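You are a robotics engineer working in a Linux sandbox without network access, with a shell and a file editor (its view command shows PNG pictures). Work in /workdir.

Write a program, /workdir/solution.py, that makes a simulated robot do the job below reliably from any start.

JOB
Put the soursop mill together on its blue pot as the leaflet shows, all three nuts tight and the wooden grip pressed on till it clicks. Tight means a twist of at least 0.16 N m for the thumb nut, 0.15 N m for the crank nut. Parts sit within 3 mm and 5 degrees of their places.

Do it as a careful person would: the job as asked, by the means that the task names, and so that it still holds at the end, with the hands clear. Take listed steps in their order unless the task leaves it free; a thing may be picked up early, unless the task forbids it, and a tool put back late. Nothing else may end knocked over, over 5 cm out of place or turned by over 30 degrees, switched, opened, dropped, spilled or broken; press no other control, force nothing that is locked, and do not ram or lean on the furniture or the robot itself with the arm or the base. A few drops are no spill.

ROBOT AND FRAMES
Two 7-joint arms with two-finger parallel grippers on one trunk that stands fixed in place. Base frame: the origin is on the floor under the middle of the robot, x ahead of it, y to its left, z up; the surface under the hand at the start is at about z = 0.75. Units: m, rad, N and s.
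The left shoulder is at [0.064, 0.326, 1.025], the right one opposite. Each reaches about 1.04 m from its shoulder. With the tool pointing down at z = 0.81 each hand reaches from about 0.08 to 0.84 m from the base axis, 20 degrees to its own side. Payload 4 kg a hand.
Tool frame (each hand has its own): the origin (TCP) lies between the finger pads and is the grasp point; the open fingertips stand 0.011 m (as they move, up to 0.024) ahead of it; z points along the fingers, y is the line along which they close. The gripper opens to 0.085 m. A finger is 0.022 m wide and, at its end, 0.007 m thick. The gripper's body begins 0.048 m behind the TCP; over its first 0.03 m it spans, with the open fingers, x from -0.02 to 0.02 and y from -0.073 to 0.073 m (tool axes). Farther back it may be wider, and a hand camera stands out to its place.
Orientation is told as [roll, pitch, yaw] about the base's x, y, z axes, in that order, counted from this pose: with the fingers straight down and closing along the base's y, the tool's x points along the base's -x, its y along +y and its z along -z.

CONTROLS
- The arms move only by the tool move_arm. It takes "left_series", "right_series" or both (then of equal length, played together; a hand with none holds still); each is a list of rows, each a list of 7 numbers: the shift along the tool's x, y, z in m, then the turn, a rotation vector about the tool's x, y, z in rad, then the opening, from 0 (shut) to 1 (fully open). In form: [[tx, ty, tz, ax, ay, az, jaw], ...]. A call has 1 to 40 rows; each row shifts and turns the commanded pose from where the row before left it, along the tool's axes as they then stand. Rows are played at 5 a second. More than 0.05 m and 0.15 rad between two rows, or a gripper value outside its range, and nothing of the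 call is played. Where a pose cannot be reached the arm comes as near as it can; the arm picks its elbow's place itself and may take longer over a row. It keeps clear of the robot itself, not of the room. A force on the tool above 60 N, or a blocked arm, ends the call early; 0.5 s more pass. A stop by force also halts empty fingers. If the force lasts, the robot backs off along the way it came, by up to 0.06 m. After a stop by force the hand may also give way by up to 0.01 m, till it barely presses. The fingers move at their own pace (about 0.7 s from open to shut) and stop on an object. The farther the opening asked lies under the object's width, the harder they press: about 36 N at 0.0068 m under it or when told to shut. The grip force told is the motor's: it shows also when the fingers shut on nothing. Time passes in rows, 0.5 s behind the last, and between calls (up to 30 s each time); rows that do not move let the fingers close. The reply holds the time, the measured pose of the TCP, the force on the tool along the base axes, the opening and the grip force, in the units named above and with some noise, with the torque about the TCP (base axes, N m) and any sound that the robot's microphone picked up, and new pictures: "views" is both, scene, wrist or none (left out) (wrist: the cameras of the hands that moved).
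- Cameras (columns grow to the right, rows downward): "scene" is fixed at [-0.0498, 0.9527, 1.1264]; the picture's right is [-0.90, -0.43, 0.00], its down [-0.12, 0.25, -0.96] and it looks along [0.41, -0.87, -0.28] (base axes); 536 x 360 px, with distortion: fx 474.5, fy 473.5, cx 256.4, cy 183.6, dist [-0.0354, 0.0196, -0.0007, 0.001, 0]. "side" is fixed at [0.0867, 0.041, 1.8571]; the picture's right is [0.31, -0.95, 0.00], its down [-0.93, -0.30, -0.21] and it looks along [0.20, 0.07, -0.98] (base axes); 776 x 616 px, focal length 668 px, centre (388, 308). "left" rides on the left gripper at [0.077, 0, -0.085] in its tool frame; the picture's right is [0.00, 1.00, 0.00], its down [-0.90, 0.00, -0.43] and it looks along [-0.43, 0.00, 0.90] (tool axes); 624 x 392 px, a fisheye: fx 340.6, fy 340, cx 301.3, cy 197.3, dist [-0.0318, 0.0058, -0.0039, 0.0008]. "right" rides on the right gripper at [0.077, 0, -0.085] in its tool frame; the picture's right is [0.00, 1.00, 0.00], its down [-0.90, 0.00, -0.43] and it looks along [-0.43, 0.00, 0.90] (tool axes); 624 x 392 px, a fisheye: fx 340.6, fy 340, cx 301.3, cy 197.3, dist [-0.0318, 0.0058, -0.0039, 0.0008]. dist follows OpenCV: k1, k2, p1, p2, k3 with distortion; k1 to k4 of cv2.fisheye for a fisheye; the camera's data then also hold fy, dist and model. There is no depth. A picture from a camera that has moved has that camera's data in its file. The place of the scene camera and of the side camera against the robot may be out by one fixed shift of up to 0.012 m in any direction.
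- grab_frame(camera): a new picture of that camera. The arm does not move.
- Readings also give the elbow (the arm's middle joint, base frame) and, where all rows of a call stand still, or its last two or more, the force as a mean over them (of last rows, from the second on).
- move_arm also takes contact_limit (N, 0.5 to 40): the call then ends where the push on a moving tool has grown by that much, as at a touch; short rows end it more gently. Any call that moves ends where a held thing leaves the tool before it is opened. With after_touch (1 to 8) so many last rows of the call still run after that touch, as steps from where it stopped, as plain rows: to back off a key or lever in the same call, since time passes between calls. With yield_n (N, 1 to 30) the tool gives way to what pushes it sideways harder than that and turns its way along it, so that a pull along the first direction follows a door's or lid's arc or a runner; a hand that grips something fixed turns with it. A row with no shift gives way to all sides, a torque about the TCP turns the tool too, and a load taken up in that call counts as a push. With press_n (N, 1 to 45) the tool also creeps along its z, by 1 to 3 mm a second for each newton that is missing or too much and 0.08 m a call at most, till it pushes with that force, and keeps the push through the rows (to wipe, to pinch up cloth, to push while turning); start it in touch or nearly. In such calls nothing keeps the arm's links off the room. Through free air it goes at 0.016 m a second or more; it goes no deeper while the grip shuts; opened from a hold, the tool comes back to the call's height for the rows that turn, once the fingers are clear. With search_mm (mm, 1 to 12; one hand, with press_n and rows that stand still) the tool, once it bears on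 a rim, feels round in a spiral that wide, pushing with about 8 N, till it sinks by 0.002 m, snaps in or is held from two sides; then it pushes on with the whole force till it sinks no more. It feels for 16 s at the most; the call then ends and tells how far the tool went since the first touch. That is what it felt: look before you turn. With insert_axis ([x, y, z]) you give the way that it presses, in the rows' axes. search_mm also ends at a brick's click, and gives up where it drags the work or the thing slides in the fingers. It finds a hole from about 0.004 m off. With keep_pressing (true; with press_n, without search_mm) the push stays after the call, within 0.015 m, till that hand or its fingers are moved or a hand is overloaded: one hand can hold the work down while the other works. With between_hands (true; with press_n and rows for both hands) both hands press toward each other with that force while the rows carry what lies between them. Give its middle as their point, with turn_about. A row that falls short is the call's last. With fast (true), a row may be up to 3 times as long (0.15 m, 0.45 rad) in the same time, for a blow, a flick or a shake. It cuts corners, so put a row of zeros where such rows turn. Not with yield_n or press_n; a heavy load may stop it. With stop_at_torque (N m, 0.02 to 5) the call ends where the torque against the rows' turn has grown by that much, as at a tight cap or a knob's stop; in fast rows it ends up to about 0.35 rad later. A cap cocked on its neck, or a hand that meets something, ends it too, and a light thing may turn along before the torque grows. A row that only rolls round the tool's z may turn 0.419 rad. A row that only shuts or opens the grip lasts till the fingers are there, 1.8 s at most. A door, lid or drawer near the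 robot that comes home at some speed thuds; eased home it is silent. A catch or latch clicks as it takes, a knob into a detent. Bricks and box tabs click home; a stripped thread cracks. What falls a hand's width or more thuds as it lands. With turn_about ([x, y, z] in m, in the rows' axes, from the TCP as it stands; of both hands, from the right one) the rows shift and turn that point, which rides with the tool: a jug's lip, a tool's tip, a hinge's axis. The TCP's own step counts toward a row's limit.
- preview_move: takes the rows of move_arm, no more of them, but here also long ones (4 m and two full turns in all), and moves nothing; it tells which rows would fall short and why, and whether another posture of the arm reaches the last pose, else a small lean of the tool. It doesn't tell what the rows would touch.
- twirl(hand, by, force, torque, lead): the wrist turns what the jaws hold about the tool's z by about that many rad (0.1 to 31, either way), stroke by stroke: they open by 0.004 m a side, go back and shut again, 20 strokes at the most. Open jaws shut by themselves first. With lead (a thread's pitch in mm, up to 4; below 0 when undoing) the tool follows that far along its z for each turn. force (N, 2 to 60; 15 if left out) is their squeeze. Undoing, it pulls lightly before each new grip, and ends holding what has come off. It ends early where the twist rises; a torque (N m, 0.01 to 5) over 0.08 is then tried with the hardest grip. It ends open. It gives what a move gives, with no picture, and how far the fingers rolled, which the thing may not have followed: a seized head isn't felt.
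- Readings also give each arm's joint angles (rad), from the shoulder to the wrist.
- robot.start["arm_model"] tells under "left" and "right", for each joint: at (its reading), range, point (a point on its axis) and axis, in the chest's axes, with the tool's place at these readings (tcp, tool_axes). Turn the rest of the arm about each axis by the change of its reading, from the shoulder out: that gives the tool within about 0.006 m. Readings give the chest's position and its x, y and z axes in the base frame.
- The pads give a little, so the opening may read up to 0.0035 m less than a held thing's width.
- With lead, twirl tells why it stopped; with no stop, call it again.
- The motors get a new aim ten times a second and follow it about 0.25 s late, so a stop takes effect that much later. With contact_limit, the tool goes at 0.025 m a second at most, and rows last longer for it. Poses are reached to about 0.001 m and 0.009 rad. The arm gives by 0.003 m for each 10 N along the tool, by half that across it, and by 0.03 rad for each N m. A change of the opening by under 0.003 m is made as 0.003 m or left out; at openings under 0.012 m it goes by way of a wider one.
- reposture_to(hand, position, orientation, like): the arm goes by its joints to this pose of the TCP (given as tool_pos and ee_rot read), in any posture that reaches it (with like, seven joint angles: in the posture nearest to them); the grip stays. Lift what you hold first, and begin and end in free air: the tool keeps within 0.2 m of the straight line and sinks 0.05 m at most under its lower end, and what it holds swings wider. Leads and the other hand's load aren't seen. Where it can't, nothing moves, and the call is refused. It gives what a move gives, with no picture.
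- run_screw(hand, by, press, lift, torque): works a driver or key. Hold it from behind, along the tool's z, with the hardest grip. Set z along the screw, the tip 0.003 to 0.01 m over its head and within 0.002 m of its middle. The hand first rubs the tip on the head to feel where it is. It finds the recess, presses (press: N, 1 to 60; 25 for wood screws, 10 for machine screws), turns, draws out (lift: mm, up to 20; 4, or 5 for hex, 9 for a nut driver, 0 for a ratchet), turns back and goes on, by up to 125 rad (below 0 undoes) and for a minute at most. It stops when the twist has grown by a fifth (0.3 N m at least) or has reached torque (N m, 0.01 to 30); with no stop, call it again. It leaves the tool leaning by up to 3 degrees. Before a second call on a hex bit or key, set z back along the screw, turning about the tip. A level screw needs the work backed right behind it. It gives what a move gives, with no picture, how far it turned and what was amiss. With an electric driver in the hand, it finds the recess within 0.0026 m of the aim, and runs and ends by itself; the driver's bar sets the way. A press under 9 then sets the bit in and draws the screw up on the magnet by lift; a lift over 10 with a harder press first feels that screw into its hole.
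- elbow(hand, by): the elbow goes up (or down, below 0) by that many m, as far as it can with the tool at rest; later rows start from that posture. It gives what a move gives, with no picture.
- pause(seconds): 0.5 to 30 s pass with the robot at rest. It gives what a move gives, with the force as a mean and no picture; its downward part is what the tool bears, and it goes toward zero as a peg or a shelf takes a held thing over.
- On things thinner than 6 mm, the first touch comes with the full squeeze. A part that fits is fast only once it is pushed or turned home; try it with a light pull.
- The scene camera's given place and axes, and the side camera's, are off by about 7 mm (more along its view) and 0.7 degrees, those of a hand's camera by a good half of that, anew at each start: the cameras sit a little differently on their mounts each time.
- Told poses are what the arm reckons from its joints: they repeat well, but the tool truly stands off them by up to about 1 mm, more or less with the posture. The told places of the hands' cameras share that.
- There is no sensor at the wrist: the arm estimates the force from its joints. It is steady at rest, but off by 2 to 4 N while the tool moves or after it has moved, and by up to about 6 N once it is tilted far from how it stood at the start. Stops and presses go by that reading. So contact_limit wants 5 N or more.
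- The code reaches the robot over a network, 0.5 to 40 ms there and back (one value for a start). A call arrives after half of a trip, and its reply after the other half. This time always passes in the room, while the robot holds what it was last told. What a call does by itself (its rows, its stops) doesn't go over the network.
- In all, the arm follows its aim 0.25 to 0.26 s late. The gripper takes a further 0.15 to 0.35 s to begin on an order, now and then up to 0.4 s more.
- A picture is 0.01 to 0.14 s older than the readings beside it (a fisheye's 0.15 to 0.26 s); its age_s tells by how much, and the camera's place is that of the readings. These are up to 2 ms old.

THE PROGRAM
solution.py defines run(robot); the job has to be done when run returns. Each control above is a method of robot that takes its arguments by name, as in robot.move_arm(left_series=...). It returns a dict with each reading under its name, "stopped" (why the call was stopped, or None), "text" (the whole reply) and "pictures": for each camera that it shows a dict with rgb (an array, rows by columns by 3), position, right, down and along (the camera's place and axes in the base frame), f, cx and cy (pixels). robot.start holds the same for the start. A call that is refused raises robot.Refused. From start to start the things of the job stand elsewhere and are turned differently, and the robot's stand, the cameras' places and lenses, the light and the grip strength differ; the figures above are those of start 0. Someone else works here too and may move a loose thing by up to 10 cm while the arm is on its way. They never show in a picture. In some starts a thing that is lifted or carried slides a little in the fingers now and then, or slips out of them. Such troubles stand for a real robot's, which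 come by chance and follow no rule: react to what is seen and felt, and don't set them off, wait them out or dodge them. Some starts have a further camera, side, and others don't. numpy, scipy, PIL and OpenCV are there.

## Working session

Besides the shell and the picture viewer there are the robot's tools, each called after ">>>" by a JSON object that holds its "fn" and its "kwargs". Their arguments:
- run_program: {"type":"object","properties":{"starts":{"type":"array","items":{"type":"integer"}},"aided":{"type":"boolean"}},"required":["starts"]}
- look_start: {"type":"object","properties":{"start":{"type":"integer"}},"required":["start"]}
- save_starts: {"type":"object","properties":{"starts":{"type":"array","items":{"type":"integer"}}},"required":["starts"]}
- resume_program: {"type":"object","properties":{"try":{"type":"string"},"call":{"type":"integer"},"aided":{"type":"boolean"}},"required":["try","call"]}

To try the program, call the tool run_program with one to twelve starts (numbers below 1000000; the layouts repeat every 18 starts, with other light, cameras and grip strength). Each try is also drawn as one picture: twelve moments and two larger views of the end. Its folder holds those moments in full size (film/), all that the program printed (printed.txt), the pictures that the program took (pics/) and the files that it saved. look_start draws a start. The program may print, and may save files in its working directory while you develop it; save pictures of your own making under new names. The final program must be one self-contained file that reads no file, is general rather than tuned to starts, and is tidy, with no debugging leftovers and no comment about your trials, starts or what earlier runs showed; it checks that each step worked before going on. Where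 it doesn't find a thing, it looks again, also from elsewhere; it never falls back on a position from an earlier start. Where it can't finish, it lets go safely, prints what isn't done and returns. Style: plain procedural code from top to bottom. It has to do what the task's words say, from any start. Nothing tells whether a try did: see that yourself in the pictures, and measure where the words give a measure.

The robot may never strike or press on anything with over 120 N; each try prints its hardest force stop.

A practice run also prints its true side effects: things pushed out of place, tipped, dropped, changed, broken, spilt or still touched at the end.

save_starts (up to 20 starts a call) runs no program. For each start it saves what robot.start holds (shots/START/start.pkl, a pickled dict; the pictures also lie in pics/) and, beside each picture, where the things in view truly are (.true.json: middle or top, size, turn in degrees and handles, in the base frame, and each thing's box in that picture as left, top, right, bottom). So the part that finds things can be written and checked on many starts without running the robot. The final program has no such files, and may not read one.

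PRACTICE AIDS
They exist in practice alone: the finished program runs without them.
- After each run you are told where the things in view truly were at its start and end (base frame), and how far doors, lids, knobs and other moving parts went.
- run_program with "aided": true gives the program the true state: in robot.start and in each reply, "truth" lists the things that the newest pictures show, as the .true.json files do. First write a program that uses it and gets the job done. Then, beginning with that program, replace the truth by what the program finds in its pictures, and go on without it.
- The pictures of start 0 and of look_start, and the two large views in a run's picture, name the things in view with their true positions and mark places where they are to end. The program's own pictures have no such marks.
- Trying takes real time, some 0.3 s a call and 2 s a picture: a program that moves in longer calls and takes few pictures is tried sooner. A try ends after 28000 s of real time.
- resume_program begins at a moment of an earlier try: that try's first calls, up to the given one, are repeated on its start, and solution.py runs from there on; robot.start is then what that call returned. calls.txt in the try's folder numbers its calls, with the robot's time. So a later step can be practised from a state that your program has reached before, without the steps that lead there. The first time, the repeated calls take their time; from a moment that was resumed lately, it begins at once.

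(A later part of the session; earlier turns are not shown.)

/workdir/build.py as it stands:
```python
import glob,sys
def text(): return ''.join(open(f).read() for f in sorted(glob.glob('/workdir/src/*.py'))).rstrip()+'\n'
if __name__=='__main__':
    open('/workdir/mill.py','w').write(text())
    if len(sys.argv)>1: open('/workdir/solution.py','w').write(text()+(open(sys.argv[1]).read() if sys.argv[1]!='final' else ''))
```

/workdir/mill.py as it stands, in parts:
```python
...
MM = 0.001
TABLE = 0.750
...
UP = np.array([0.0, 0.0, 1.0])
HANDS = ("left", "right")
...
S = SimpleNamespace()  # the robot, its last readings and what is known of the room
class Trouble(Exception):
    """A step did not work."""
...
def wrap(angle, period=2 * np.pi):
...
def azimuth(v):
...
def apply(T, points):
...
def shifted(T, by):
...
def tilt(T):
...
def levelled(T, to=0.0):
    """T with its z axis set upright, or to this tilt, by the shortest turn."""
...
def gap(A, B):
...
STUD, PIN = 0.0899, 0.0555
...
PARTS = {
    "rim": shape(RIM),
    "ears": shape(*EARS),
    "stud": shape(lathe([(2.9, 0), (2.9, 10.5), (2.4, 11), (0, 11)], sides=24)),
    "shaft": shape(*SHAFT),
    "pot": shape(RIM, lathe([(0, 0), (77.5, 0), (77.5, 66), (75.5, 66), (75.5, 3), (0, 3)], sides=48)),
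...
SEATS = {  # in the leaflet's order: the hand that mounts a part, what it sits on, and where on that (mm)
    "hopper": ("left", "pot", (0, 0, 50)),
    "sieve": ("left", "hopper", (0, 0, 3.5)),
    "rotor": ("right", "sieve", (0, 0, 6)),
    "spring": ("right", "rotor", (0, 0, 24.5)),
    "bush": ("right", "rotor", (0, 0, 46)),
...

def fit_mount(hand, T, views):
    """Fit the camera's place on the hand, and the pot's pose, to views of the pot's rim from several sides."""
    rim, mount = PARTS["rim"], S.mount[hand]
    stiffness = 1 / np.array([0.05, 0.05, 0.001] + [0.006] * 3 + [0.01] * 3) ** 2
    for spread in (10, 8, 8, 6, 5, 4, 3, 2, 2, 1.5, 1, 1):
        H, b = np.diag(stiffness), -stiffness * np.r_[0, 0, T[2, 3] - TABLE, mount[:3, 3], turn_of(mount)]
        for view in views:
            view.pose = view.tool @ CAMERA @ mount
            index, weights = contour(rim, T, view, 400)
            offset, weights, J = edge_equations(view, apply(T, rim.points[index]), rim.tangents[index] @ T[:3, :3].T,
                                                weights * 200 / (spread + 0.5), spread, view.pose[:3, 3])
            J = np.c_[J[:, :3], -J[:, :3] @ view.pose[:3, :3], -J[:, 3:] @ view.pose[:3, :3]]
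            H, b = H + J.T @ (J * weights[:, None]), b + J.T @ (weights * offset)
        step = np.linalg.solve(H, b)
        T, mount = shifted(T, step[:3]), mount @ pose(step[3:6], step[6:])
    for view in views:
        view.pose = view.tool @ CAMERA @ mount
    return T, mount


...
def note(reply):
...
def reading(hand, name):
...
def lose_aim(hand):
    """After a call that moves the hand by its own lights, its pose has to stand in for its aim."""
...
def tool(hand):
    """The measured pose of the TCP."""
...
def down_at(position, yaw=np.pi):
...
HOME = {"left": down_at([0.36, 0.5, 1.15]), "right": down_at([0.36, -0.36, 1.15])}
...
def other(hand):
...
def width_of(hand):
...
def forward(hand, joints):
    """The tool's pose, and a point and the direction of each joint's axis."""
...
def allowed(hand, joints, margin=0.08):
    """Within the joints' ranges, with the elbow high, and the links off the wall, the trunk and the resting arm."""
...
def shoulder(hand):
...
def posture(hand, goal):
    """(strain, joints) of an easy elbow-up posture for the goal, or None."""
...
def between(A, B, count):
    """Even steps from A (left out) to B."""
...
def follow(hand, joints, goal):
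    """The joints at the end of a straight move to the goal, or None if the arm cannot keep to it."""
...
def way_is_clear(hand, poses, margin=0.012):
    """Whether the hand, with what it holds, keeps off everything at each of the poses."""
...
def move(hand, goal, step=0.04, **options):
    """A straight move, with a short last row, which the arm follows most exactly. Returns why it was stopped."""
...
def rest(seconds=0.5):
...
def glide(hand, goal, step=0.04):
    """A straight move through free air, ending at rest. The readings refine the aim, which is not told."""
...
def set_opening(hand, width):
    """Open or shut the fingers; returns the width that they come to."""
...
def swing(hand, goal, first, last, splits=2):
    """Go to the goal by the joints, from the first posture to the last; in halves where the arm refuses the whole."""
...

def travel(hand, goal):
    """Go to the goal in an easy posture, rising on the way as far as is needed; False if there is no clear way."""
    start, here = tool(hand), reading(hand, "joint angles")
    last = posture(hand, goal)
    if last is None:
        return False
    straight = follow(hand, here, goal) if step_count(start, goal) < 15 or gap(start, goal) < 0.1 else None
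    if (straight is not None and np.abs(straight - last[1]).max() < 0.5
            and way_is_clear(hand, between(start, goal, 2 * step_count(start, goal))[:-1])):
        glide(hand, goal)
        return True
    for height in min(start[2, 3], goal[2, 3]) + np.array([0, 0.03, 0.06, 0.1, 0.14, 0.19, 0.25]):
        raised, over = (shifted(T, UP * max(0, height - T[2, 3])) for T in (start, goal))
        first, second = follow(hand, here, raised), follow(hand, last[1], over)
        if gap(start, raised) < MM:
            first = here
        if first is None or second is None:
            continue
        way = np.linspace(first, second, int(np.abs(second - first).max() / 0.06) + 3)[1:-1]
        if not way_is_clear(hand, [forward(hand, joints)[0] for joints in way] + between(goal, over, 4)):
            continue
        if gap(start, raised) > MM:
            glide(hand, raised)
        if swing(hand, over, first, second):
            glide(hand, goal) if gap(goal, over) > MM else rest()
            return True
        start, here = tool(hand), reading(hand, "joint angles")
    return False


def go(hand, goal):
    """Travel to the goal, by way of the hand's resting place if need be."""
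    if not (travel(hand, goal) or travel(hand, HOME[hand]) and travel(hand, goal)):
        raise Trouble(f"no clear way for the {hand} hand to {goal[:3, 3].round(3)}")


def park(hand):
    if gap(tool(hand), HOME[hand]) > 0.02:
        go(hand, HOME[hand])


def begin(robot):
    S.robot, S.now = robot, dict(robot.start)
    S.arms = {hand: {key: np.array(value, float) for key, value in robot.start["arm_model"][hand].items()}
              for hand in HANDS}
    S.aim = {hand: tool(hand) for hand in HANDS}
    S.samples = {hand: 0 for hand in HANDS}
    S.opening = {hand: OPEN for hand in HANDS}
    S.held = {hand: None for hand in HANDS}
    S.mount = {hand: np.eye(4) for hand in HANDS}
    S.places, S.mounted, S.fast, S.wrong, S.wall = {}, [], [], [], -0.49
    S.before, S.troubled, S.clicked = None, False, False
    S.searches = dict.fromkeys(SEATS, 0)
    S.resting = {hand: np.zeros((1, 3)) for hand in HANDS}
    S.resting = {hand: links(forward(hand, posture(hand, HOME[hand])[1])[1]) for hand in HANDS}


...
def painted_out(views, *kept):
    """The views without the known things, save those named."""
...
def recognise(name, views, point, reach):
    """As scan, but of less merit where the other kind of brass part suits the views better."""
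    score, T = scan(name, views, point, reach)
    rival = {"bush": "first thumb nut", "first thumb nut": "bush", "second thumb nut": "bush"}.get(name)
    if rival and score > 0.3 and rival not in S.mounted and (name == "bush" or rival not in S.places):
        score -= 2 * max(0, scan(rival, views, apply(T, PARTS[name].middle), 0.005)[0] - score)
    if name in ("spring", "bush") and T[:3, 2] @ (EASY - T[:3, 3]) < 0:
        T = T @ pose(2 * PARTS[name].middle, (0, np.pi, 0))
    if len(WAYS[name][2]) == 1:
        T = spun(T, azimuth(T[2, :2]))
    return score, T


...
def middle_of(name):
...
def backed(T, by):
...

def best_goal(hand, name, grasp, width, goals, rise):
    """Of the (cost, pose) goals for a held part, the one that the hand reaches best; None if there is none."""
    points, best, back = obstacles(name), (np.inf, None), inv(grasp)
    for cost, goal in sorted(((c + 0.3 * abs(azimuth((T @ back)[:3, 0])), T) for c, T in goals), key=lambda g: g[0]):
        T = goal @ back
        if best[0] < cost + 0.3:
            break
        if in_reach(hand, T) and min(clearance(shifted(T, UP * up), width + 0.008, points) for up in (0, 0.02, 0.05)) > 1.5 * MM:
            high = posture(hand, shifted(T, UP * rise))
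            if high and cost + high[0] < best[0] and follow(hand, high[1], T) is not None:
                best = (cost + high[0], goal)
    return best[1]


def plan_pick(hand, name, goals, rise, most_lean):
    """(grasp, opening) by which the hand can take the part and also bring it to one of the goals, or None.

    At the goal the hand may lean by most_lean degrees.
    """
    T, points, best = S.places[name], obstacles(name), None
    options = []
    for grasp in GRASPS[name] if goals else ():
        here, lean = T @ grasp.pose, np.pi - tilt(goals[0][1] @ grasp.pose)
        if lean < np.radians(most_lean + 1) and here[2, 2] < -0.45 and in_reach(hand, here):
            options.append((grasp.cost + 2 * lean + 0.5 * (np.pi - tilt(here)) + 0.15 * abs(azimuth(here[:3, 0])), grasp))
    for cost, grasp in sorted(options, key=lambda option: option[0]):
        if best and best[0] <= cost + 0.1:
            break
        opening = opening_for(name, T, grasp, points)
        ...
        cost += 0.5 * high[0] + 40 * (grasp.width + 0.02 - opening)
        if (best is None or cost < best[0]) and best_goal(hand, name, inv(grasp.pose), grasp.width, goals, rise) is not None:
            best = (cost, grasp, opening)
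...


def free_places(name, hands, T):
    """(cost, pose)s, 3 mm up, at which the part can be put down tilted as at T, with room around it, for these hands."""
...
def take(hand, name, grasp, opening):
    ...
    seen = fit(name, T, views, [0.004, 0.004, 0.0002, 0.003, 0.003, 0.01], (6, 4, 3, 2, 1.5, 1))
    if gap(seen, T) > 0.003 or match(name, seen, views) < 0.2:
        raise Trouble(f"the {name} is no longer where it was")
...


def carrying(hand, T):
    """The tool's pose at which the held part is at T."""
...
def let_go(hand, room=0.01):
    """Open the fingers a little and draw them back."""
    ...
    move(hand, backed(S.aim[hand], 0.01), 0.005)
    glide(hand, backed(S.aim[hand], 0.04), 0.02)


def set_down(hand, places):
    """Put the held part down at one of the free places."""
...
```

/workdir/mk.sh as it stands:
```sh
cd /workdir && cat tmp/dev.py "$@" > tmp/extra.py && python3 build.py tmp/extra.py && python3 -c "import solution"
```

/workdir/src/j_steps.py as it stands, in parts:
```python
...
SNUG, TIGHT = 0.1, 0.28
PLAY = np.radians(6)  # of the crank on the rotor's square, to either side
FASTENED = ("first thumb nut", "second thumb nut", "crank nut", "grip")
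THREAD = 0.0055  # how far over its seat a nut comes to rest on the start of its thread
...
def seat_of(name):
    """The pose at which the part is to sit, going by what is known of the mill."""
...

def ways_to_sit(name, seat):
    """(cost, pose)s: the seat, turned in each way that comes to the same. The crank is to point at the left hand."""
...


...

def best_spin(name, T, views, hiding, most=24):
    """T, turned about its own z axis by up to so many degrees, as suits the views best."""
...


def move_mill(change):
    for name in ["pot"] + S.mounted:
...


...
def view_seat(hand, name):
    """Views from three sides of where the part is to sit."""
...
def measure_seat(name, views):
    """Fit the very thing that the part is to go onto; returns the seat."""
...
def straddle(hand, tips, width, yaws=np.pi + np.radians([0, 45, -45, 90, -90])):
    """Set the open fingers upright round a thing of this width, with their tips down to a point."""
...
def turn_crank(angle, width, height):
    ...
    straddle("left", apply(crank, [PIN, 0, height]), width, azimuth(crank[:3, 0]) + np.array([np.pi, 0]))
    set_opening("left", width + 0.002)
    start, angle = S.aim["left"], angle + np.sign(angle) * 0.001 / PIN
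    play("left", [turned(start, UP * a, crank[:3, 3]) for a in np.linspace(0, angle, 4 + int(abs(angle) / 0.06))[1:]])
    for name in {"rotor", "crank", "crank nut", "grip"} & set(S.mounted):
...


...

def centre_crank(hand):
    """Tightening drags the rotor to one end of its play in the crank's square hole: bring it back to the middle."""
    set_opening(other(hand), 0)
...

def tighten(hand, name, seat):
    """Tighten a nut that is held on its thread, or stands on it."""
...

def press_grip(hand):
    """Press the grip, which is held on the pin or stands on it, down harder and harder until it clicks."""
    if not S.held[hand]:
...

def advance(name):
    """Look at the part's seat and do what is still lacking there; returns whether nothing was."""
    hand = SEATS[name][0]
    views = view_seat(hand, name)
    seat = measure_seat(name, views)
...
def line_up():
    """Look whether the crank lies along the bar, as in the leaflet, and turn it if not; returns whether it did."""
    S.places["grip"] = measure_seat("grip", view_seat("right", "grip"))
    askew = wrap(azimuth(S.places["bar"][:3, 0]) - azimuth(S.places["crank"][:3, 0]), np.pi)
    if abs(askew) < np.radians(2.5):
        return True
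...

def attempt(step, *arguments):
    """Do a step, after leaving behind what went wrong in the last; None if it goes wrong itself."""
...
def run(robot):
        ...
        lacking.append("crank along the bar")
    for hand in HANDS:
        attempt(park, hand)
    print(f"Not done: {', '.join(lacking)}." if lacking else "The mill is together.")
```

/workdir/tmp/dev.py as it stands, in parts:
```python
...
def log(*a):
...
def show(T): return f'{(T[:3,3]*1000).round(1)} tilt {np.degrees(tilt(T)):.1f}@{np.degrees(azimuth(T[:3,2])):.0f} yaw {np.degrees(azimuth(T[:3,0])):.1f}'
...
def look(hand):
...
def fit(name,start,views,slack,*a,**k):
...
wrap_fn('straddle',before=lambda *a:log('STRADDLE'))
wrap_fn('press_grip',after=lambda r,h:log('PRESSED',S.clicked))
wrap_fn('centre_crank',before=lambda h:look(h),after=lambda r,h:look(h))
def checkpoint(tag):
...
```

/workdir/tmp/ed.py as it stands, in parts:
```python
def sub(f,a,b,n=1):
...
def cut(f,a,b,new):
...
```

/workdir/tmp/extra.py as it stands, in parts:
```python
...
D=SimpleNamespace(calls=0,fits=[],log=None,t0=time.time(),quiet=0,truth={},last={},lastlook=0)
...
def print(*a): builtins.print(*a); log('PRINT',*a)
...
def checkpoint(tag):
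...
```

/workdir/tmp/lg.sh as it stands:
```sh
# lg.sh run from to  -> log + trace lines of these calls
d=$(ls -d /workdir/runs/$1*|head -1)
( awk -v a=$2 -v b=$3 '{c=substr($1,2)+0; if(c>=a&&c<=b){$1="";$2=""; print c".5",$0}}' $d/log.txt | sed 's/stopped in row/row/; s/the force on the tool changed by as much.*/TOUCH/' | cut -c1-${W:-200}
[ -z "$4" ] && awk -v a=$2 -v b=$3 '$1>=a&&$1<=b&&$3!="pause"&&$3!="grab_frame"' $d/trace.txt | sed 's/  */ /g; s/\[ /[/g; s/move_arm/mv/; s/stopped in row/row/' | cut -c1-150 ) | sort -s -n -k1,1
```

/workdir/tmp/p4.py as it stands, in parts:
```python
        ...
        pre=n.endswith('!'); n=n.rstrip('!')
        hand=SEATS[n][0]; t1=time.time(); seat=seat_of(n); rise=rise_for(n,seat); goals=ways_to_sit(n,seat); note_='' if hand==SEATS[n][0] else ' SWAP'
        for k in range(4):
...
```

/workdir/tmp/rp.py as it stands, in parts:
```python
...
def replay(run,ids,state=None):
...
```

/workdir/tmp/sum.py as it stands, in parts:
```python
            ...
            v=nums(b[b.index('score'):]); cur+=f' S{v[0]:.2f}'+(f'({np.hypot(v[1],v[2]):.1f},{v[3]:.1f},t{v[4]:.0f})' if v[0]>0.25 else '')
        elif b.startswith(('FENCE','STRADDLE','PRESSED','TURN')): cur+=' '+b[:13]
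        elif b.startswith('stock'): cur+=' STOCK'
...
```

```bash
cd /workdir && sh tmp/lg.sh 019_start46 84 91 | cut -c1-120; sh tmp/lg.sh 019_start45 793 800 | cut -c1-150;  sh tmp/lg.sh 019_start50 130 147 | cut -c1-150; cat > tmp/q2.py <<'E'
import sys; sys.path.insert(0,'/workdir/tmp')
from rp import *
np.set_printoptions(precision=2,suppress=True,linewidth=200)
for s,goal in ((46,None),(48,None),(47,HOME['right'])):
    vars(S).update(pickle.load(open(f'/workdir/runs/019_start{s}/cp_end.pkl','rb'))[1]); h='right'
    if goal is None:
        load=S.held[h]; g=best_goal(h,load.name,load.pose,load.width,free_places(load.name,[h],levelled(tool(h)@load.pose)),0.05); goal=carrying(h,shifted(g,UP*0.05))
    start,here=tool(h),reading(h,'joint angles'); last=posture(h,goal)
    print(s,'here',here,'allowed',allowed(h,here,0.04),'last',last, 'wall',S.wall, forward(h,here)[1][3:].round(2).tolist())
    for height in min(start[2, 3], goal[2, 3]) + np.array([0, 0.03, 0.06, 0.1, 0.14, 0.19, 0.25]):
        raised, over = (shifted(T, UP * max(0, height - T[2, 3])) for T in (start, goal))
        first, second = follow(h, here, raised), follow(h, last[1], over)
        if gap(start, raised) < MM: first = here
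        if first is None or second is None: print(height,first is None,second is None); continue
        way = np.linspace(first, second, int(np.abs(second - first).max() / 0.06) + 3)[1:-1]
        print(height,[int(way_is_clear(h,[forward(h,j)[0]])) for j in way[::3]])
E
python3 tmp/q2.py
```

```text
84 161.8 mv right 6 [534.8 -143.6 782.5] [0. 55.23 -103.59] F[3.2 -3.7 5.6] T[-0.57 0.04 0.37] w47.1 8 
85 163.5 mv right 3 [534.8 -143.7 782.8] [0. 55.23 -103.59] F[3.2 -3.5 5.6] T[-0.58 0.06 0.35] w27.0 
86.5   inhand grip 86 score 0.59 px 2.1 d [ 1. 0.4 -0.7] [-0.2 -0.1 0. ]
87 164.9 mv right 4 [534.9 -143.8 798.7] [0. 55.23 -103.59] F[2.6 -1.9 3.6] T[-0.57 0.19 0.28] w27.0 
88 166.1 mv right 3 [534.6 -143.9 832.4] [0. 55.23 -103.59] F[1.3 -2.6 3.4] T[-0.46 -0.14 -0.14] w27.0 
89.5   taken pinch 27.0 now 27.0 off plan [-0.32 0. 0.02]
89.5   set_down right grip
89.5   PRINT Trouble: no clear way for the right hand to [ 0.55 -0.14 0.86].
91 171.8 mv right 13 [535.5 -143.6 952.7] [0.11 55.23 -103.48] F[1.9 -1.8 3.6] T[-0.38 0.01 0.11] w27.0 
91.5   set_down right grip
91.5   PRINT Trouble: no clear way for the right hand to [ 0.55 -0.14 0.86].
793 1899.7 mv right 21 [404. 94.1 962. ] [-0.63 0.4 -177.62] F[2. 2.3 3.6] T[-0.25 0.22 0.13] w26.5 6 row 13 (right hand): the forc
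793.5   move_arm {'contact_limit': 6} | row 13 (right hand): TOUCH
793.5   lower grip short 14.2 [404.4 94.6] F [2. 2.3 3.6]
794 1903.2 mv right 18 [404.6 95.2 947.3] [-0.63 0.52 -177.62] F[2. 1.9 5.3] T[-0.12 0.27 0.13] w26.5 15 row 15 (right hand): the forc
794.5   move_arm {'contact_limit': 15} | row 15 (right hand): TOUCH
795 1907.3 mv right 18 [405.5 97.1 926.4] [-0.8 0.8 -177.62] F[3.6 2.6 23. ] T[0. 0.37 0.22] w25.7 25 
795.5   move_arm {'contact_limit': 25} | | heard: snap
796 1909.7 mv right 3 [405.1 96.7 926.4] [-0.92 0.8 -177.62] F[2.5 0.3 1.7] T[0. 0.43 0.23] w35.5 
797 1910.6 mv right 2 [404.4 94.1 923.2] [-0.11 0.17 -177.62] F[3. 0.8 4.5] T[0.02 0.28 0.07] w35.5 
798 1912.0 mv right 4 [403.8 93.7 961.9] [-0.11 0.17 -177.62] F[3.1 1.4 0.6] T[-0.05 0.37 0.07] w35.5 
799.5   PRINT Trouble: the right hand fell short of [0.41 0.1 0.98].
130 237.3 mv left 3 [590.9 212.9 825.7] [-26.59 -0.11 -150.8 ] F[-1.8 -0.3 1. ] T[-0.24 -0.59 -0.48] w4.9 
131.5   inhand hopper 131 score 0.34 px 2.4 d [-0.8 -0.5 0.9] [ 0.1 -0.3 -0.2]
132 238.9 mv left 4 [591.2 212.3 842.3] [-26.93 -0.11 -150.92] F[-0.4 -0.2 -4. ] T[-0.38 -0.5 -0.49] w4.9 
133 240.0 mv left 3 [590.8 212.5 876.3] [-26.47 -0.11 -150.86] F[-0.9 0.1 -0.2] T[0.13 0.19 -0.42] w4.9 
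134.5   taken pinch 4.9 now 4.9 off plan [-0.14 0. -1.07]
135 242.2 mv left 2 [591.3 212.3 906. ] [-26.41 -0.11 -150.92] F[0. -0.9 -2.9] T[-0.41 -0.23 -0.28] w4.9 
137 244.8 reposture_to left 0 [514. -26.7 908.3] [-26.59 -0.4 -167.93] F[-0.7 0.2 -2.9] T[-0.48 -0.33 -0.36] w4.9 
139.5   inhand hopper 139 score 0.41 px 12.4 d [0.6 1.2 6.3] [-0.8 0.5 -0.2]
140 246.6 mv left 1 [514.4 -27.5 903.2] [-27.39 -0.17 -167.76] F[0.2 -0.7 -2.6] T[-0.42 -0.11 -0.32] w4.9 
142 253.5 mv left 27 [514.5 -30.1 872.6] [-27.56 -0.92 -167.82] F[-1.9 0.4 -1.3] T[-0.44 -0.44 -0.29] w4.9 6 
142.5   lower hopper short -0.3 [496.2 51.4] F [-1.9 0.4 -1.3]
143 255.0 mv left 3 [514.6 -29.2 871.6] [-27.56 -0.92 -167.82] F[-1.1 -0.7 0.6] T[-0.1 -0.34 -0.41] w14.7 
144 256.1 mv left 3 [515. -33.2 880.5] [-27.56 -0.92 -167.82] F[-1. -0.1 -0.9] T[-0.17 -0.35 -0.46] w14.7 
145 257.4 mv left 3 [517.5 -47. 907.6] [-27.56 -0.92 -167.82] F[-1. -0.3 0.8] T[-0.32 -0.29 -0.3 ] w14.7 
145.5   move_arm {} | | left hand out of reach, approached as far as the arm can: row 2 (row 2: joint 6 at its end (1 is at the shoulder); short by 0.
146.5   PRINT Trouble: the left hand fell short of [ 0.52 -0.05 0.92].
46 here [ 0.02  0.57  0.24  1.92  1.84 -1.17 -0.74] allowed True last (np.float64(0.11298558326683583), array([ 0.23,  1.03,  0.  ,  0.91, -0.23,  1.67, -0.44])) wall -0.5359999999999988 [[0.29, -0.33, 1.38], [0.41, -0.37, 1.21], [0.48, -0.39, 1.13], [0.51, -0.26, 1.04]]
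0.8587090590505357 [1, 1, 1, 0, 1, 1, 1, 1, 1, 1, 1, 1, 1, 0, 0, 0]
0.8887090590505358 [1, 1, 1, 0, 1, 1, 1, 1, 1, 1, 1, 1, 1, 1, 0, 1, 1]
0.9187090590505358 [1, 1, 1, 0, 1, 1, 1, 1, 1, 1, 1, 1, 1, 1, 0, 1, 1]
0.9587090590505357 [1, 1, 1, 0, 1, 1, 1, 1, 1, 1, 1, 1, 1, 1, 1, 1, 1, 1]
0.9987090590505358 False True
1.0487090590505357 False True
1.1087090590505357 False True
48 here [-0.46  0.33 -0.18  2.06  2.15 -0.69 -1.24] allowed True last (np.float64(0.23382746672742805), array([-0.06,  1.08,  0.  ,  0.98, -0.47,  1.72, -0.59])) wall -0.5860000000000024 [[0.18, -0.39, 1.42], [0.32, -0.42, 1.27], [0.39, -0.44, 1.2], [0.46, -0.36, 1.07]]
0.8556424327587628 [1, 1, 1, 1, 1, 0, 0, 0, 0, 0, 1, 0, 0, 0, 1]
0.8856424327587629 [1, 1, 1, 1, 1, 0, 0, 0, 0, 0, 1, 1, 1, 1, 1]
0.9156424327587629 [1, 1, 1, 1, 1, 0, 0, 0, 0, 0, 1, 1, 1, 1, 1]
0.9556424327587628 [1, 1, 1, 1, 1, 0, 0, 0, 0, 0, 1, 1, 1, 1, 1]
0.9956424327587629 [1, 1, 1, 1, 1, 0, 0, 0, 0, 0, 0, 1, 1, 1, 1, 1]
1.0456424327587628 False True
1.1056424327587628 False True
47 here [-0.22  0.92  0.04  2.5   0.78 -1.26  0.18] allowed False last (np.float64(1.1196801942725543e-05), array([-0.1 , -0.03,  0.  ,  1.56,  0.  ,  1.62,  0.1 ])) wall -0.5860000000000024 [[0.38, -0.41, 1.28], [0.33, -0.39, 1.08], [0.3, -0.39, 0.98], [0.42, -0.31, 0.89]]
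0.8245 [1, 1, 1, 0, 0, 0, 0, 0, 1, 1, 1, 1, 1, 1, 1, 1]
0.8545 True False
0.8845000000000001 True False
0.9245 True False
0.9645 True False
1.0145 True False
1.0745 True False
```

```bash
cd /workdir && grep -h "out of reach" runs/019*/log.txt | cut -c1-600; sh tmp/lg.sh 019_start53 133 141 | cut -c1-150; sh tmp/lg.sh 019_start57 283 298 x | cut -c1-200;  sh tmp/lg.sh 019_start52 636 674 x | grep -v "fit hopper\|fit bar\|fit shaft\|fit rotor" | cut -c1-200; sh tmp/lg.sh 019_start50 112 122 x | cut -c1-200
```

```text
[145 256s] move_arm {} |  | left hand out of reach, approached as far as the arm can: row 2 (row 2: joint 6 at its end (1 is at the shoulder); short by 0.006 m and 0.0 rad)
[138 250s] move_arm {} |  | right hand out of reach, approached as far as the arm can: row 3 (row 3: joint 6 at its end (1 is at the shoulder); short by 0.011 m and 0.0 rad)
133 243.4 mv right 4 [617.1 -378.2 824.4] [0.11 -30.19 -169.19] F[0.1 0. -3.1] T[0.03 0.18 0.07] w26.0 
135 247.2 mv right 13 [617.5 -378.3 807.4] [0.11 -30.08 -169.31] F[-1.7 1.4 -1.2] T[-0.06 -0.12 0.25] w26.0 6 row 12 (right hand): the forc
135.5   move_arm {'contact_limit': 6} | row 12 (right hand): TOUCH
135.5   lower grip short 6.2 [ 608.1 -380.2] F [-1.7 1.4 -1.2]
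136 248.7 mv right 3 [617.5 -378.2 807.5] [0.11 -30.08 -169.31] F[-1.7 1.6 -1.6] T[-0.08 -0.12 0.26] w35.6 
137 249.9 mv right 3 [622.6 -377. 816.3] [0.11 -30.08 -169.31] F[-1.1 0.8 -2.4] T[-0.15 -0.02 -0.06] w35.6 
138 251.0 mv right 4 [634.9 -374.6 839.6] [0.52 -29.79 -169.54] F[0.2 1.1 -1.4] T[-0.25 0.12 0.04] w35.6 
138.5   move_arm {} | | right hand out of reach, approached as far as the arm can: row 3 (row 3: joint 6 at its end (1 is at the shoulder); short by 0
139.5   PRINT Trouble: the right hand fell short of [ 0.64 -0.37 0.85].
141.5   CHECKPOINT 141_hopper real 657 cpu 90 rss 272
285.5   recognise spring [279, 282, 285] 0.46 [ 435.3 -294.2 758.4] tilt 0.0@159 yaw -21.1 TRUE-ME [-0.3 0.2 -0.2] tilt 0 yaw 66.0
285.5   take right spring lean 0 tooltilt 0 cost 0.0 room 20
289.5   fit spring [289] [ 435.6 -294.5 758.4] tilt 0.0@-47 yaw -21.1 d [ 0.3 -0.3 -0. ] m [0.48] TRUE-ME [-0.6 0.5 -0.1] tilt 0 yaw 66.0
294.5   inhand spring 294 score 0.31 px 0.9 d [-0. -0.3 0.2] [ 0.1 0. -0. ]
297.5   taken pinch 17.5 now 17.5 off plan [ 0.24 0. -1.01]
297.5   PRINT Trouble: the spring cannot be brought over its seat.
640.5   recognise crank [634, 637, 640] 0.46 [ 444.1 -110.9 758.7] tilt 90.0@150 yaw -119.9 TRUE-ME [-2. 0.9 1.3] tilt 90 yaw -120.0
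640.5   take right crank lean 60 tooltilt 30 cost 1.0 room 20
644.5   fit crank [644] [ 441. -111.2 758.7] tilt 90.0@150 yaw -120.2 d [-3.1 -0.3 -0. ] m [0.4] TRUE-ME [1.2 1.1 1.3] tilt 90 yaw -120.0
644.5   PRINT Trouble: the crank is no longer where it was.
646.5   CHECKPOINT 646_crank real 2439 cpu 168 rss 262
658.5   onseat crank score 0.17 off [-1.3 -0.7 -1.1] tilt 1.3 yaw -115.3 seat [594.3 17.5 887.2] tilt 0.0@0 yaw 73.7 TRUE-ME [-166.1 -118.6 -141.7] tilt 90 yaw -120.0
668.5   recognise crank [662, 665, 668] 0.46 [ 443.6 -110.7 759.3] tilt 90.0@150 yaw -119.6 TRUE-ME [-1.6 0.8 0.7] tilt 90 yaw -120.0
668.5   take right crank lean 45 tooltilt 45 cost 1.1 room 20
673.5   fit crank [673] [ 445.1 -114.6 759.3] tilt 90.0@150 yaw -120.3 d [ 1.5 -4. 0. ] m [0.37] TRUE-ME [-2.9 4.5 0.7] tilt 90 yaw -120.0
673.5   PRINT Trouble: the crank is no longer where it was.
113.5   fit rim [107, 110, 113] [496.4 53. 750.5] tilt 0.0@-134 yaw -0.0 d [-0.1 -0. 0. ] m [0.66 0.62 0.6 ]
113.5   onseat hopper score 0.08 off [-2.6 0.4 0.9] tilt 1.6 yaw 84.0 seat [496.4 53. 800.5] tilt 0.0@0 yaw 72.1 TRUE-ME [ 58.4 230.6 -43.6] tilt 0 yaw 165.0
122.5   recognise hopper [116, 119, 122] 0.48 [551.1 283.5 758.3] tilt 0.0@80 yaw 89.1 TRUE-ME [-0.1 0.5 -0.5] tilt 0 yaw 165.0
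122.5   take left hopper lean 27 tooltilt 27 cost 0.0 room 20
```

```bash
cd /workdir && cat > tmp/e1.py <<'E'
from ed import *
# detour
sub('f','''def travel(hand, goal):''','''def joint_way(first, last):
    return np.linspace(first, last, int(np.abs(last - first).max() / 0.06) + 3)[1:-1]


def travel(hand, goal):''')
sub('f','''        way = np.linspace(first, second, int(np.abs(second - first).max() / 0.06) + 3)[1:-1]
        if not way_is_clear(hand, [forward(hand, joints)[0] for joints in way] + between(goal, over, 4)):
''','''        if not way_is_clear(hand, [forward(hand, joints)[0] for joints in joint_way(first, second)] + between(goal, over, 4)):
''')
cut('f','def go(hand','def park','''def detour(hand, goal):
    """Swing to some posture, found by trial, from which the way to the goal is clear; False if there is none."""
    here, last = reading(hand, "joint angles"), posture(hand, goal)
    for spread in np.linspace(0.05, 0.6, 400 if last else 0):
        via = here + (last[1] - here) * S.chance.uniform(0, 1, 7) + S.chance.normal(0, spread, 7)
        way = np.r_[joint_way(here, via), joint_way(via, last[1])]
        if (all(allowed(hand, joints, 0.02) for joints in [via, *way[len(way) // 4::3]])
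                and way_is_clear(hand, (forward(hand, joints)[0] for joints in way[:-3]), 0.008)
                and swing(hand, forward(hand, via)[0], here, via)):
            return True
        here = reading(hand, "joint angles")
    return False


def go(hand, goal):
    """Travel to the goal, by a detour or by way of the hand's resting place if need be."""
    if not (travel(hand, goal) or detour(hand, goal) and travel(hand, goal)
            or (travel(hand, HOME[hand]) or detour(hand, HOME[hand])) and travel(hand, goal)):
        raise Trouble(f"no clear way for the {hand} hand to {goal[:3, 3].round(3)}")


''')
sub('f','S.searches = dict.fromkeys(SEATS, 0)','S.searches, S.chance = dict.fromkeys(SEATS, 0), np.random.default_rng(0)')
# hopper yaw
sub('h','''    if name in ("spring", "bush") and T[:3, 2]''','''    if name == "hopper":
        T = fit(name, best_spin("ears", T, views, [(PARTS[name], T)], 90), views, [0.001, 0.001, 0.0003, 0.002, 0.002, 0.05])
    if name in ("spring", "bush") and T[:3, 2]''')
s=open('/workdir/src/j_steps.py').read(); i=s.index('def best_spin'); j=s.index('def move_mill'); bs=s[i:j]
sub('j',bs,'')
sub('e','def fit_mount',bs+'def fit_mount')
sub('i','if gap(seen, T) > 0.003 or','if gap(seen, T) > (0.003 if tilt(T) < 1 else 0.005) or')
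sub('i','def best_goal(hand, name, grasp, width, goals, rise):','def best_goal(hand, name, grasp, width, goals, rise, margin=0.0):')
sub('i','for up in (0, 0.02, 0.05)) > 1.5 * MM:','for up in (0.002 - margin, 0.02, 0.05)) > margin:')
sub('i','grasp.width, goals, rise) is not None:','grasp.width, goals, rise, 1.5 * MM) is not None:')
sub('i','''    glide(hand, backed(S.aim[hand], 0.04), 0.02)


def set_down''','''    move(hand, backed(S.aim[hand], 0.04), 0.02)
    rest()
    if gap(tool(hand), S.aim[hand]) > 0.003:
        lose_aim(hand)


def set_down''')
# hand by reach
sub('j','''def ways_to_sit''','''def hand_for(name):
    """The hand on whose side the part is laid out, unless its seat is too far for that one."""
    hand, seat = SEATS[name][0], seat_of(name)[:3, 3]
    own, others = (np.hypot(*(seat - shoulder(h))[:2]) for h in (hand, other(hand)))
    return other(hand) if "thumb nut" in name and own > max(others, 0.66) else hand


def ways_to_sit''')
sub('j','''    hand = SEATS[name][0]
    views = view_seat''','''    hand = hand_for(name)
    views = view_seat''')
cut('j','def centre_crank','def tighten','')
sub('j',"PLAY = np.radians(6)  # of the crank on the rotor's square, to either side\n",'')
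sub('j','        centre_crank(hand)\n','')
cut('j','def press_grip','def advance','''def press_grip(hand, seat):
    """Press the grip onto its pin, harder and harder until it clicks: in the fingers if it is held, else with their tips."""
    if S.held[hand]:
        goal, limits = carrying(hand, shifted(seat, -UP * 0.012)), (15, 25)
    else:
        park(hand)
        hand, limits = other(hand), (20, 30, 40)
        straddle(hand, apply(S.places["grip"], UP * 0.048), 0)
        set_opening(hand, 0)
        goal = shifted(S.aim[hand], -UP * (S.places["grip"][2, 3] - seat[2, 3] + 0.04))
    S.held[hand] = None
    for limit in limits:
        if not S.clicked:
            move(hand, goal, 0.002, contact_limit=limit)
    if S.clicked or limit == 40:
        S.fast.append("grip")
    let_go(hand)


''')
sub('j','press_grip(hand)\n    else','press_grip(hand, seat)\n    else')
sub('j','''    set_opening("left", width + 0.002)
    start, angle = S.aim["left"], angle + np.sign(angle) * 0.001 / PIN
''','''    set_opening("left", 0)
    start = S.aim["left"]
''')
sub('j','''    S.places["grip"] = measure_seat("grip", view_seat("right", "grip"))''','''    S.places["grip"] = measure_seat("grip", view_seat("left", "grip"))''')
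sub('j','np.radians(2.5):','np.radians(3):')
sub('j','''    for hand in HANDS:
        attempt(park, hand)
''','''    for hand in HANDS:
        attempt(park, hand)
        if S.held[hand]:
            S.troubled = False
            attempt(lay_down, hand)
''')
sub('j','''def attempt(step''','''def lay_down(hand):
    """Lower what the hand still holds onto whatever is beneath it, and let go."""
    move(hand, shifted(S.aim[hand], UP * (TABLE - tool(hand)[2, 3])), 0.004, contact_limit=6)
    let_go(hand)


def attempt(step''')
sub('/workdir/tmp/dev.py',"after=lambda r,h:log('PRESSED',S.clicked))\nwrap_fn('centre_crank',before=lambda h:look(h),after=lambda r,h:look(h))","after=lambda r,h,s:log('PRESSED',S.clicked))\nwrap_fn('detour',after=lambda r,h,g:log('DETOUR',r))")
sub('/workdir/tmp/sum.py',"'PRESSED','TURN')","'PRESSED','TURN','DETOUR')")
sub('/workdir/tmp/p4.py',"hand=SEATS[n][0]; t1","hand=hand_for(n); t1")
E
PYTHONPATH=tmp python3 tmp/e1.py && sh mk.sh && python3 tmp/lint.py && cat > tmp/q2.py <<'E'
import sys; sys.path.insert(0,'/workdir/tmp')
from rp import *
np.set_printoptions(precision=2,suppress=True,linewidth=200)
def _sw(h,goal,a,b,*r): print('  swing',a,b,goal[:3,3]); return True
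mill.swing=_sw
for s,goal in ((46,None),(48,None),(47,HOME['right'])):
    vars(S).update(pickle.load(open(f'/workdir/runs/019_start{s}/cp_end.pkl','rb'))[1]); h='right'; S.chance=np.random.default_rng(0)
    if goal is None:
        load=S.held[h]; g=best_goal(h,load.name,load.pose,load.width,free_places(load.name,[h],levelled(tool(h)@load.pose)),0.05); goal=carrying(h,shifted(g,UP*0.05))
    for k in range(3): t=time.time(); print(s,detour(h,goal),time.time()-t)
V,R=replay('019_start50',[116,119,122]); s,T=recognise('hopper',painted_out(V,'hopper'),middle_of('hopper'),0.012); print(s,show(T))
E
python3 tmp/q2.py
```

```text
unused ['rays_of']
S attrs ['aim', 'arms', 'before', 'chance', 'clicked', 'fast', 'held', 'mount', 'mounted', 'now', 'opening', 'places', 'resting', 'robot', 'samples', 'searches', 'table', 'troubled', 'wall', 'wrong']
lines 1782 longest 140
  swing [ 0.02  0.57  0.24  1.92  1.84 -1.17 -0.74] [ 0.2   0.66  0.17  1.87  0.16  1.3  -0.57] [ 0.31 -0.38  0.87]
46 True 0.10044050216674805
  swing [ 0.02  0.57  0.24  1.92  1.84 -1.17 -0.74] [ 0.12  0.73  0.08  1.67  0.02  1.28 -0.97] [ 0.39 -0.32  0.84]
46 True 1.4999001026153564
  swing [ 0.02  0.57  0.24  1.92  1.84 -1.17 -0.74] [ 0.17  0.68  0.13  1.81  0.21  1.24 -0.81] [ 0.35 -0.38  0.85]
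46 True 0.15778112411499023
  swing [-0.46  0.33 -0.18  2.06  2.15 -0.69 -1.24] [-0.16  0.5  -0.23  2.01  0.02  1.4  -0.85] [ 0.23 -0.32  0.92]
48 True 0.07996892929077148
  swing [-0.46  0.33 -0.18  2.06  2.15 -0.69 -1.24] [-0.1   0.43 -0.01  1.52  1.37  0.29 -1.26] [ 0.78 -0.49  1.16]
48 True 0.06368613243103027
  swing [-0.46  0.33 -0.18  2.06  2.15 -0.69 -1.24] [-0.13  0.39  0.03  1.55 -0.23 -0.52 -0.77] [ 0.8  -0.48  1.34]
48 True 0.18729138374328613
  swing [-0.22  0.92  0.04  2.5   0.78 -1.26  0.18] [-0.22  0.    0.07  1.6   0.5  -0.03  0.1 ] [ 0.66 -0.51  1.43]
47 True 0.08845019340515137
  swing [-0.22  0.92  0.04  2.5   0.78 -1.26  0.18] [-0.26  0.12  0.03  2.36  0.07 -1.1   0.26] [ 0.59 -0.46  1.25]
47 True 0.11652708053588867
  swing [-0.22  0.92  0.04  2.5   0.78 -1.26  0.18] [-0.07  0.45  0.05  1.55  0.46 -0.68  0.02] [ 0.83 -0.33  1.33]
47 True 0.05780673027038574
0.47982240180472896 [551.1 283.6 758.4] tilt 0.0@68 yaw 164.7
```

```bash
cd /workdir && cat > tmp/x4.py <<'E'
START=int(os.getcwd().split('start')[-1]) if 'start' in os.getcwd() else 0
def state(tag,h='right'):
    look(h); t={x['name']:x for x in D.truth}
    g=lambda n:t.get(n,{'yaw':np.nan,'tilt':np.nan,'centre':[0,0,0]})
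    r,a,n,hp=g('red paddle rotor'),g('crank arm'),g('crank nut'),g('mill hopper')
    log('STATE',tag,f"hop {hp['yaw']:.0f} rotor {r['yaw']:.0f}/t{r['tilt']} crank {a['yaw']:.0f}/t{a['tilt']}/z{a['centre'][2]*1000:.0f} off {wrap(a['yaw']-r['yaw'],90):.0f} nut-rotor {(n['yaw']-r['yaw'])%360:.0f} z{n['centre'][2]*1000:.0f}")
class Done(Exception): pass
_adv=advance
def advance(name): return True if 'thumb' in name else _adv(name)
def stand_up(name): return True
def screw_down(hand,name,seat):
    if START%3==1: set_opening(other(hand),0)
    height=tool(hand)[2,3]; lowest=height-(S.places[name][2,3]-seat[2,3])-0.0005; total=0; state('start')
    def tw(**k):
        nonlocal height,total
        reply=note(S.robot.twirl(hand=hand,lead=1.0,**k)); lose_aim(hand); S.opening[hand]=width_of(hand); total+=reply['fingers rolled']
        height=max(height-reply['fingers rolled']/(2*np.pi)*MM,lowest)
        glide(hand,down_at([*tool(hand)[:2,3],height],azimuth(-tool(hand)[:3,0])))
        state(f"{k} rolled {np.degrees(reply['fingers rolled']):.0f} total {total:.1f} {(reply['stopped'] or '')[:30]}"); return reply['stopped']
    for by in (1.5,1.5,3,12,12,2,2):
        tw(by=by,torque=0.1)
    checkpoint('near')
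    for i in range(14):
        if tw(by=0.8,torque=0.06): break
    for tq in (0.1,0.15,0.2,0.28,0.28):
        tw(by=0.6,torque=tq,force=40)
    let_go(other(hand),0.016); state('freed'); checkpoint('tight'); raise Done()
_run2=run
def run(robot):
    try: _run2(robot)
    except Done: pass
E
sh mk.sh tmp/x4.py
```

```text
(no output)
```

>>> {"fn": "run_program", "kwargs": {"starts": [49,57,45,46], "aided": true}}

```text
start 49: the program ran to its end; ended at 1110 s after 539 calls; force stops 0; side effects: none; picture: runs/020_start49/film.png
truly, at the start (base frame, m): enamel catch pot middle [0.405, 0.134, 0.785], turned -16.0 degrees; mill hopper middle [0.53, 0.505, 0.799], turned 175.0 degrees; sieve disc middle [0.353, 0.37, 0.768], turned -87.0 degrees; red paddle rotor middle [0.489, -0.227, 0.809], turned 5.0 degrees; coil spring middle [0.465, -0.356, 0.761], turned 50.0 degrees; brass bush middle [0.532, -0.101, 0.763], turned -175.0 degrees; bridge bar middle [0.321, -0.191, 0.771], turned -87.0 degrees; crank arm middle [0.572, -0.046, 0.773], turned 63.0 degrees; thumb nut middle [0.298, 0.456, 0.766], turned 77.0 degrees; thumb nut middle [0.376, 0.53, 0.766], turned -162.0 degrees; crank nut middle [0.557, -0.147, 0.767], turned -178.0 degrees; wooden crank grip middle [0.371, -0.177, 0.771], turned -66.0 degrees; soursop mill parts board middle [0.431, -0.185, 0.764], turned -87.0 degrees; soursop mill leaflet middle [0.72, 0.091, 0.883], turned -90.0 degrees; soursop mill parts board middle [0.445, 0.435, 0.754], turned -87.0 degrees
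truly, at the end (base frame, m): enamel catch pot middle [0.406, 0.133, 0.785], turned -16.0 degrees; mill hopper middle [0.405, 0.132, 0.841], turned -104.0 degrees; sieve disc middle [0.405, 0.131, 0.814], turned -82.0 degrees; red paddle rotor middle [0.405, 0.134, 0.861], turned 80.0 degrees; coil spring middle [0.405, 0.133, 0.845], turned 43.0 degrees; brass bush middle [0.405, 0.134, 0.861], turned -177.0 degrees; bridge bar middle [0.405, 0.133, 0.869], turned 76.0 degrees; crank arm middle [0.41, 0.163, 0.904], turned 80.0 degrees; thumb nut middle [0.298, 0.456, 0.766], turned 77.0 degrees; thumb nut middle [0.376, 0.53, 0.766], turned -162.0 degrees; crank nut middle [0.406, 0.136, 0.911], turned -155.0 degrees; wooden crank grip middle [0.376, -0.174, 0.771], turned 12.0 degrees; soursop mill parts board middle [0.445, 0.435, 0.754], turned -87.0 degrees; soursop mill leaflet middle [0.72, 0.091, 0.883], turned -90.0 degrees; soursop mill parts board middle [0.431, -0.185, 0.764], turned -87.0 degrees

start 57: the program ran to its end; ended at 1252 s after 608 calls; force stops 0; side effects: none; picture: runs/020_start57/film.png
truly, at the start (base frame, m): enamel catch pot middle [0.501, 0.085, 0.785], turned -171.0 degrees; mill hopper middle [0.542, 0.379, 0.799], turned -93.0 degrees; sieve disc middle [0.345, 0.332, 0.768], turned -159.0 degrees; red paddle rotor middle [0.617, -0.138, 0.809], turned 171.0 degrees; coil spring middle [0.435, -0.294, 0.769], turned 66.0 degrees; brass bush middle [0.393, -0.119, 0.755], turned -49.0 degrees; bridge bar middle [0.376, -0.291, 0.771], turned -84.0 degrees; crank arm middle [0.641, -0.334, 0.773], turned -119.0 degrees; thumb nut middle [0.427, 0.468, 0.766], turned 4.0 degrees; thumb nut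 middle [0.375, 0.482, 0.766], turned 59.0 degrees; crank nut middle [0.313, -0.253, 0.762], turned -96.0 degrees; wooden crank grip middle [0.415, -0.255, 0.771], turned 115.0 degrees; soursop mill parts board middle [0.482, 0.381, 0.754], turned -93.0 degrees; soursop mill parts board middle [0.486, -0.28, 0.764], turned -84.0 degrees; soursop mill leaflet middle [0.797, 0.12, 0.883], turned -86.0 degrees
truly, at the end (base frame, m): enamel catch pot middle [0.502, 0.084, 0.785], turned -171.0 degrees; mill hopper middle [0.501, 0.085, 0.841], turned -106.0 degrees; sieve disc middle [0.5, 0.085, 0.814], turned -154.0 degrees; red paddle rotor middle [0.5, 0.087, 0.861], turned 66.0 degrees; coil spring middle [0.5, 0.086, 0.845], turned 84.0 degrees; brass bush middle [0.501, 0.087, 0.861], turned -70.0 degrees; bridge bar middle [0.5, 0.086, 0.869], turned 74.0 degrees; crank arm middle [0.507, 0.115, 0.904], turned 76.0 degrees; thumb nut middle [0.427, 0.468, 0.766], turned 4.0 degrees; thumb nut middle [0.375, 0.482, 0.766], turned 59.0 degrees; crank nut middle [0.5, 0.088, 0.911], turned 68.0 degrees; wooden crank grip middle [0.417, -0.254, 0.771], turned 59.0 degrees; soursop mill parts board middle [0.482, 0.381, 0.754], turned -93.0 degrees; soursop mill leaflet middle [0.797, 0.12, 0.883], turned -86.0 degrees; soursop mill parts board middle [0.486, -0.28, 0.764], turned -84.0 degrees

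start 45: the program ran to its end; ended at 1390 s after 667 calls; force stops 0; side effects: none; picture: runs/020_start45/film.png
truly, at the start (base frame, m): enamel catch pot middle [0.379, 0.042, 0.785], turned 157.0 degrees; mill hopper middle [0.568, 0.404, 0.799], turned -16.0 degrees; sieve disc middle [0.319, 0.271, 0.768], turned -16.0 degrees; red paddle rotor middle [0.418, -0.432, 0.801], turned -28.0 degrees; coil spring middle [0.574, -0.152, 0.769], turned 140.0 degrees; brass bush middle [0.362, -0.402, 0.759], turned 180.0 degrees; bridge bar middle [0.315, -0.251, 0.771], turned -98.0 degrees; crank arm middle [0.44, -0.125, 0.772], turned 56.0 degrees; thumb nut middle [0.302, 0.381, 0.766], turned 62.0 degrees; thumb nut middle [0.36, 0.48, 0.761], turned 31.0 degrees; crank nut middle [0.55, -0.259, 0.767], turned -41.0 degrees; wooden crank grip middle [0.424, -0.266, 0.771], turned -156.0 degrees; soursop mill parts board middle [0.424, -0.266, 0.764], turned -98.0 degrees; soursop mill parts board middle [0.444, 0.335, 0.754], turned -90.0 degrees; soursop mill leaflet middle [0.751, 0.006, 0.883], turned -95.0 degrees
truly, at the end (base frame, m): enamel catch pot middle [0.379, 0.041, 0.785], turned 157.0 degrees; mill hopper middle [0.378, 0.042, 0.841], turned 66.0 degrees; sieve disc middle [0.377, 0.041, 0.814], turned -15.0 degrees; red paddle rotor middle [0.377, 0.042, 0.861], turned -132.0 degrees; coil spring middle [0.376, 0.042, 0.845], turned 122.0 degrees; brass bush middle [0.377, 0.042, 0.861], turned 100.0 degrees; bridge bar middle [0.377, 0.041, 0.869], turned -114.0 degrees; crank arm middle [0.39, 0.067, 0.904], turned 62.0 degrees; thumb nut middle [0.302, 0.381, 0.766], turned 62.0 degrees; thumb nut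 middle [0.36, 0.48, 0.761], turned 31.0 degrees; crank nut middle [0.377, 0.042, 0.911], turned 34.0 degrees; wooden crank grip middle [0.424, -0.266, 0.771], turned -156.0 degrees; soursop mill parts board middle [0.444, 0.335, 0.754], turned -90.0 degrees; soursop mill parts board middle [0.424, -0.266, 0.764], turned -98.0 degrees; soursop mill leaflet middle [0.751, 0.006, 0.883], turned -95.0 degrees
Trouble: the rotor slipped out of the fingers.

start 46: the program ran to its end; ended at 1519 s after 755 calls; force stops 1, the hardest at 60 N; side effects: none; picture: runs/020_start46/film.png
truly, at the start (base frame, m): enamel catch pot middle [0.444, 0.064, 0.785], turned -85.0 degrees; mill hopper middle [0.506, 0.327, 0.799], turned -95.0 degrees; sieve disc middle [0.266, 0.304, 0.768], turned 92.0 degrees; red paddle rotor middle [0.615, -0.286, 0.801], turned 75.0 degrees; coil spring middle [0.482, -0.372, 0.758], turned -178.0 degrees; brass bush middle [0.272, -0.07, 0.755], turned 5.0 degrees; bridge bar middle [0.315, -0.221, 0.771], turned -88.0 degrees; crank arm middle [0.391, -0.147, 0.783], turned 90.0 degrees; thumb nut middle [0.372, 0.492, 0.766], turned -21.0 degrees; thumb nut middle [0.372, 0.346, 0.766], turned -168.0 degrees; crank nut middle [0.44, -0.342, 0.767], turned -8.0 degrees; wooden crank grip middle [0.541, -0.119, 0.771], turned 77.0 degrees; soursop mill leaflet middle [0.743, 0.006, 0.883], turned -91.0 degrees; soursop mill parts board middle [0.421, 0.391, 0.754], turned -100.0 degrees; soursop mill parts board middle [0.425, -0.217, 0.764], turned -88.0 degrees
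truly, at the end (base frame, m): enamel catch pot middle [0.445, 0.064, 0.785], turned -85.0 degrees; mill hopper middle [0.445, 0.065, 0.841], turned -112.0 degrees; sieve disc middle [0.446, 0.064, 0.814], turned 91.0 degrees; red paddle rotor middle [0.447, 0.065, 0.861], turned 68.0 degrees; coil spring middle [0.447, 0.064, 0.845], turned 15.0 degrees; brass bush middle [0.447, 0.066, 0.861], turned 74.0 degrees; bridge bar middle [0.446, 0.066, 0.869], turned 68.0 degrees; crank arm middle [0.455, 0.094, 0.904], turned 75.0 degrees; thumb nut middle [0.372, 0.492, 0.766], turned -21.0 degrees; thumb nut middle [0.372, 0.346, 0.766], turned -168.0 degrees; crank nut middle [0.448, 0.067, 0.911], turned -54.0 degrees; wooden crank grip middle [0.536, -0.117, 0.771], turned 154.0 degrees; soursop mill parts board middle [0.421, 0.391, 0.754], turned -100.0 degrees; soursop mill leaflet middle [0.743, 0.006, 0.883], turned -91.0 degrees; soursop mill parts board middle [0.425, -0.217, 0.764], turned -88.0 degrees
Trouble: the fingers missed the spring.
Trouble: the fingers met something at the spring.
Trouble: the fingers missed the spring.
Trouble: the right hand fell short of [0.45 0.07 0.94].
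Trouble: the crank slipped out of the fingers.
```

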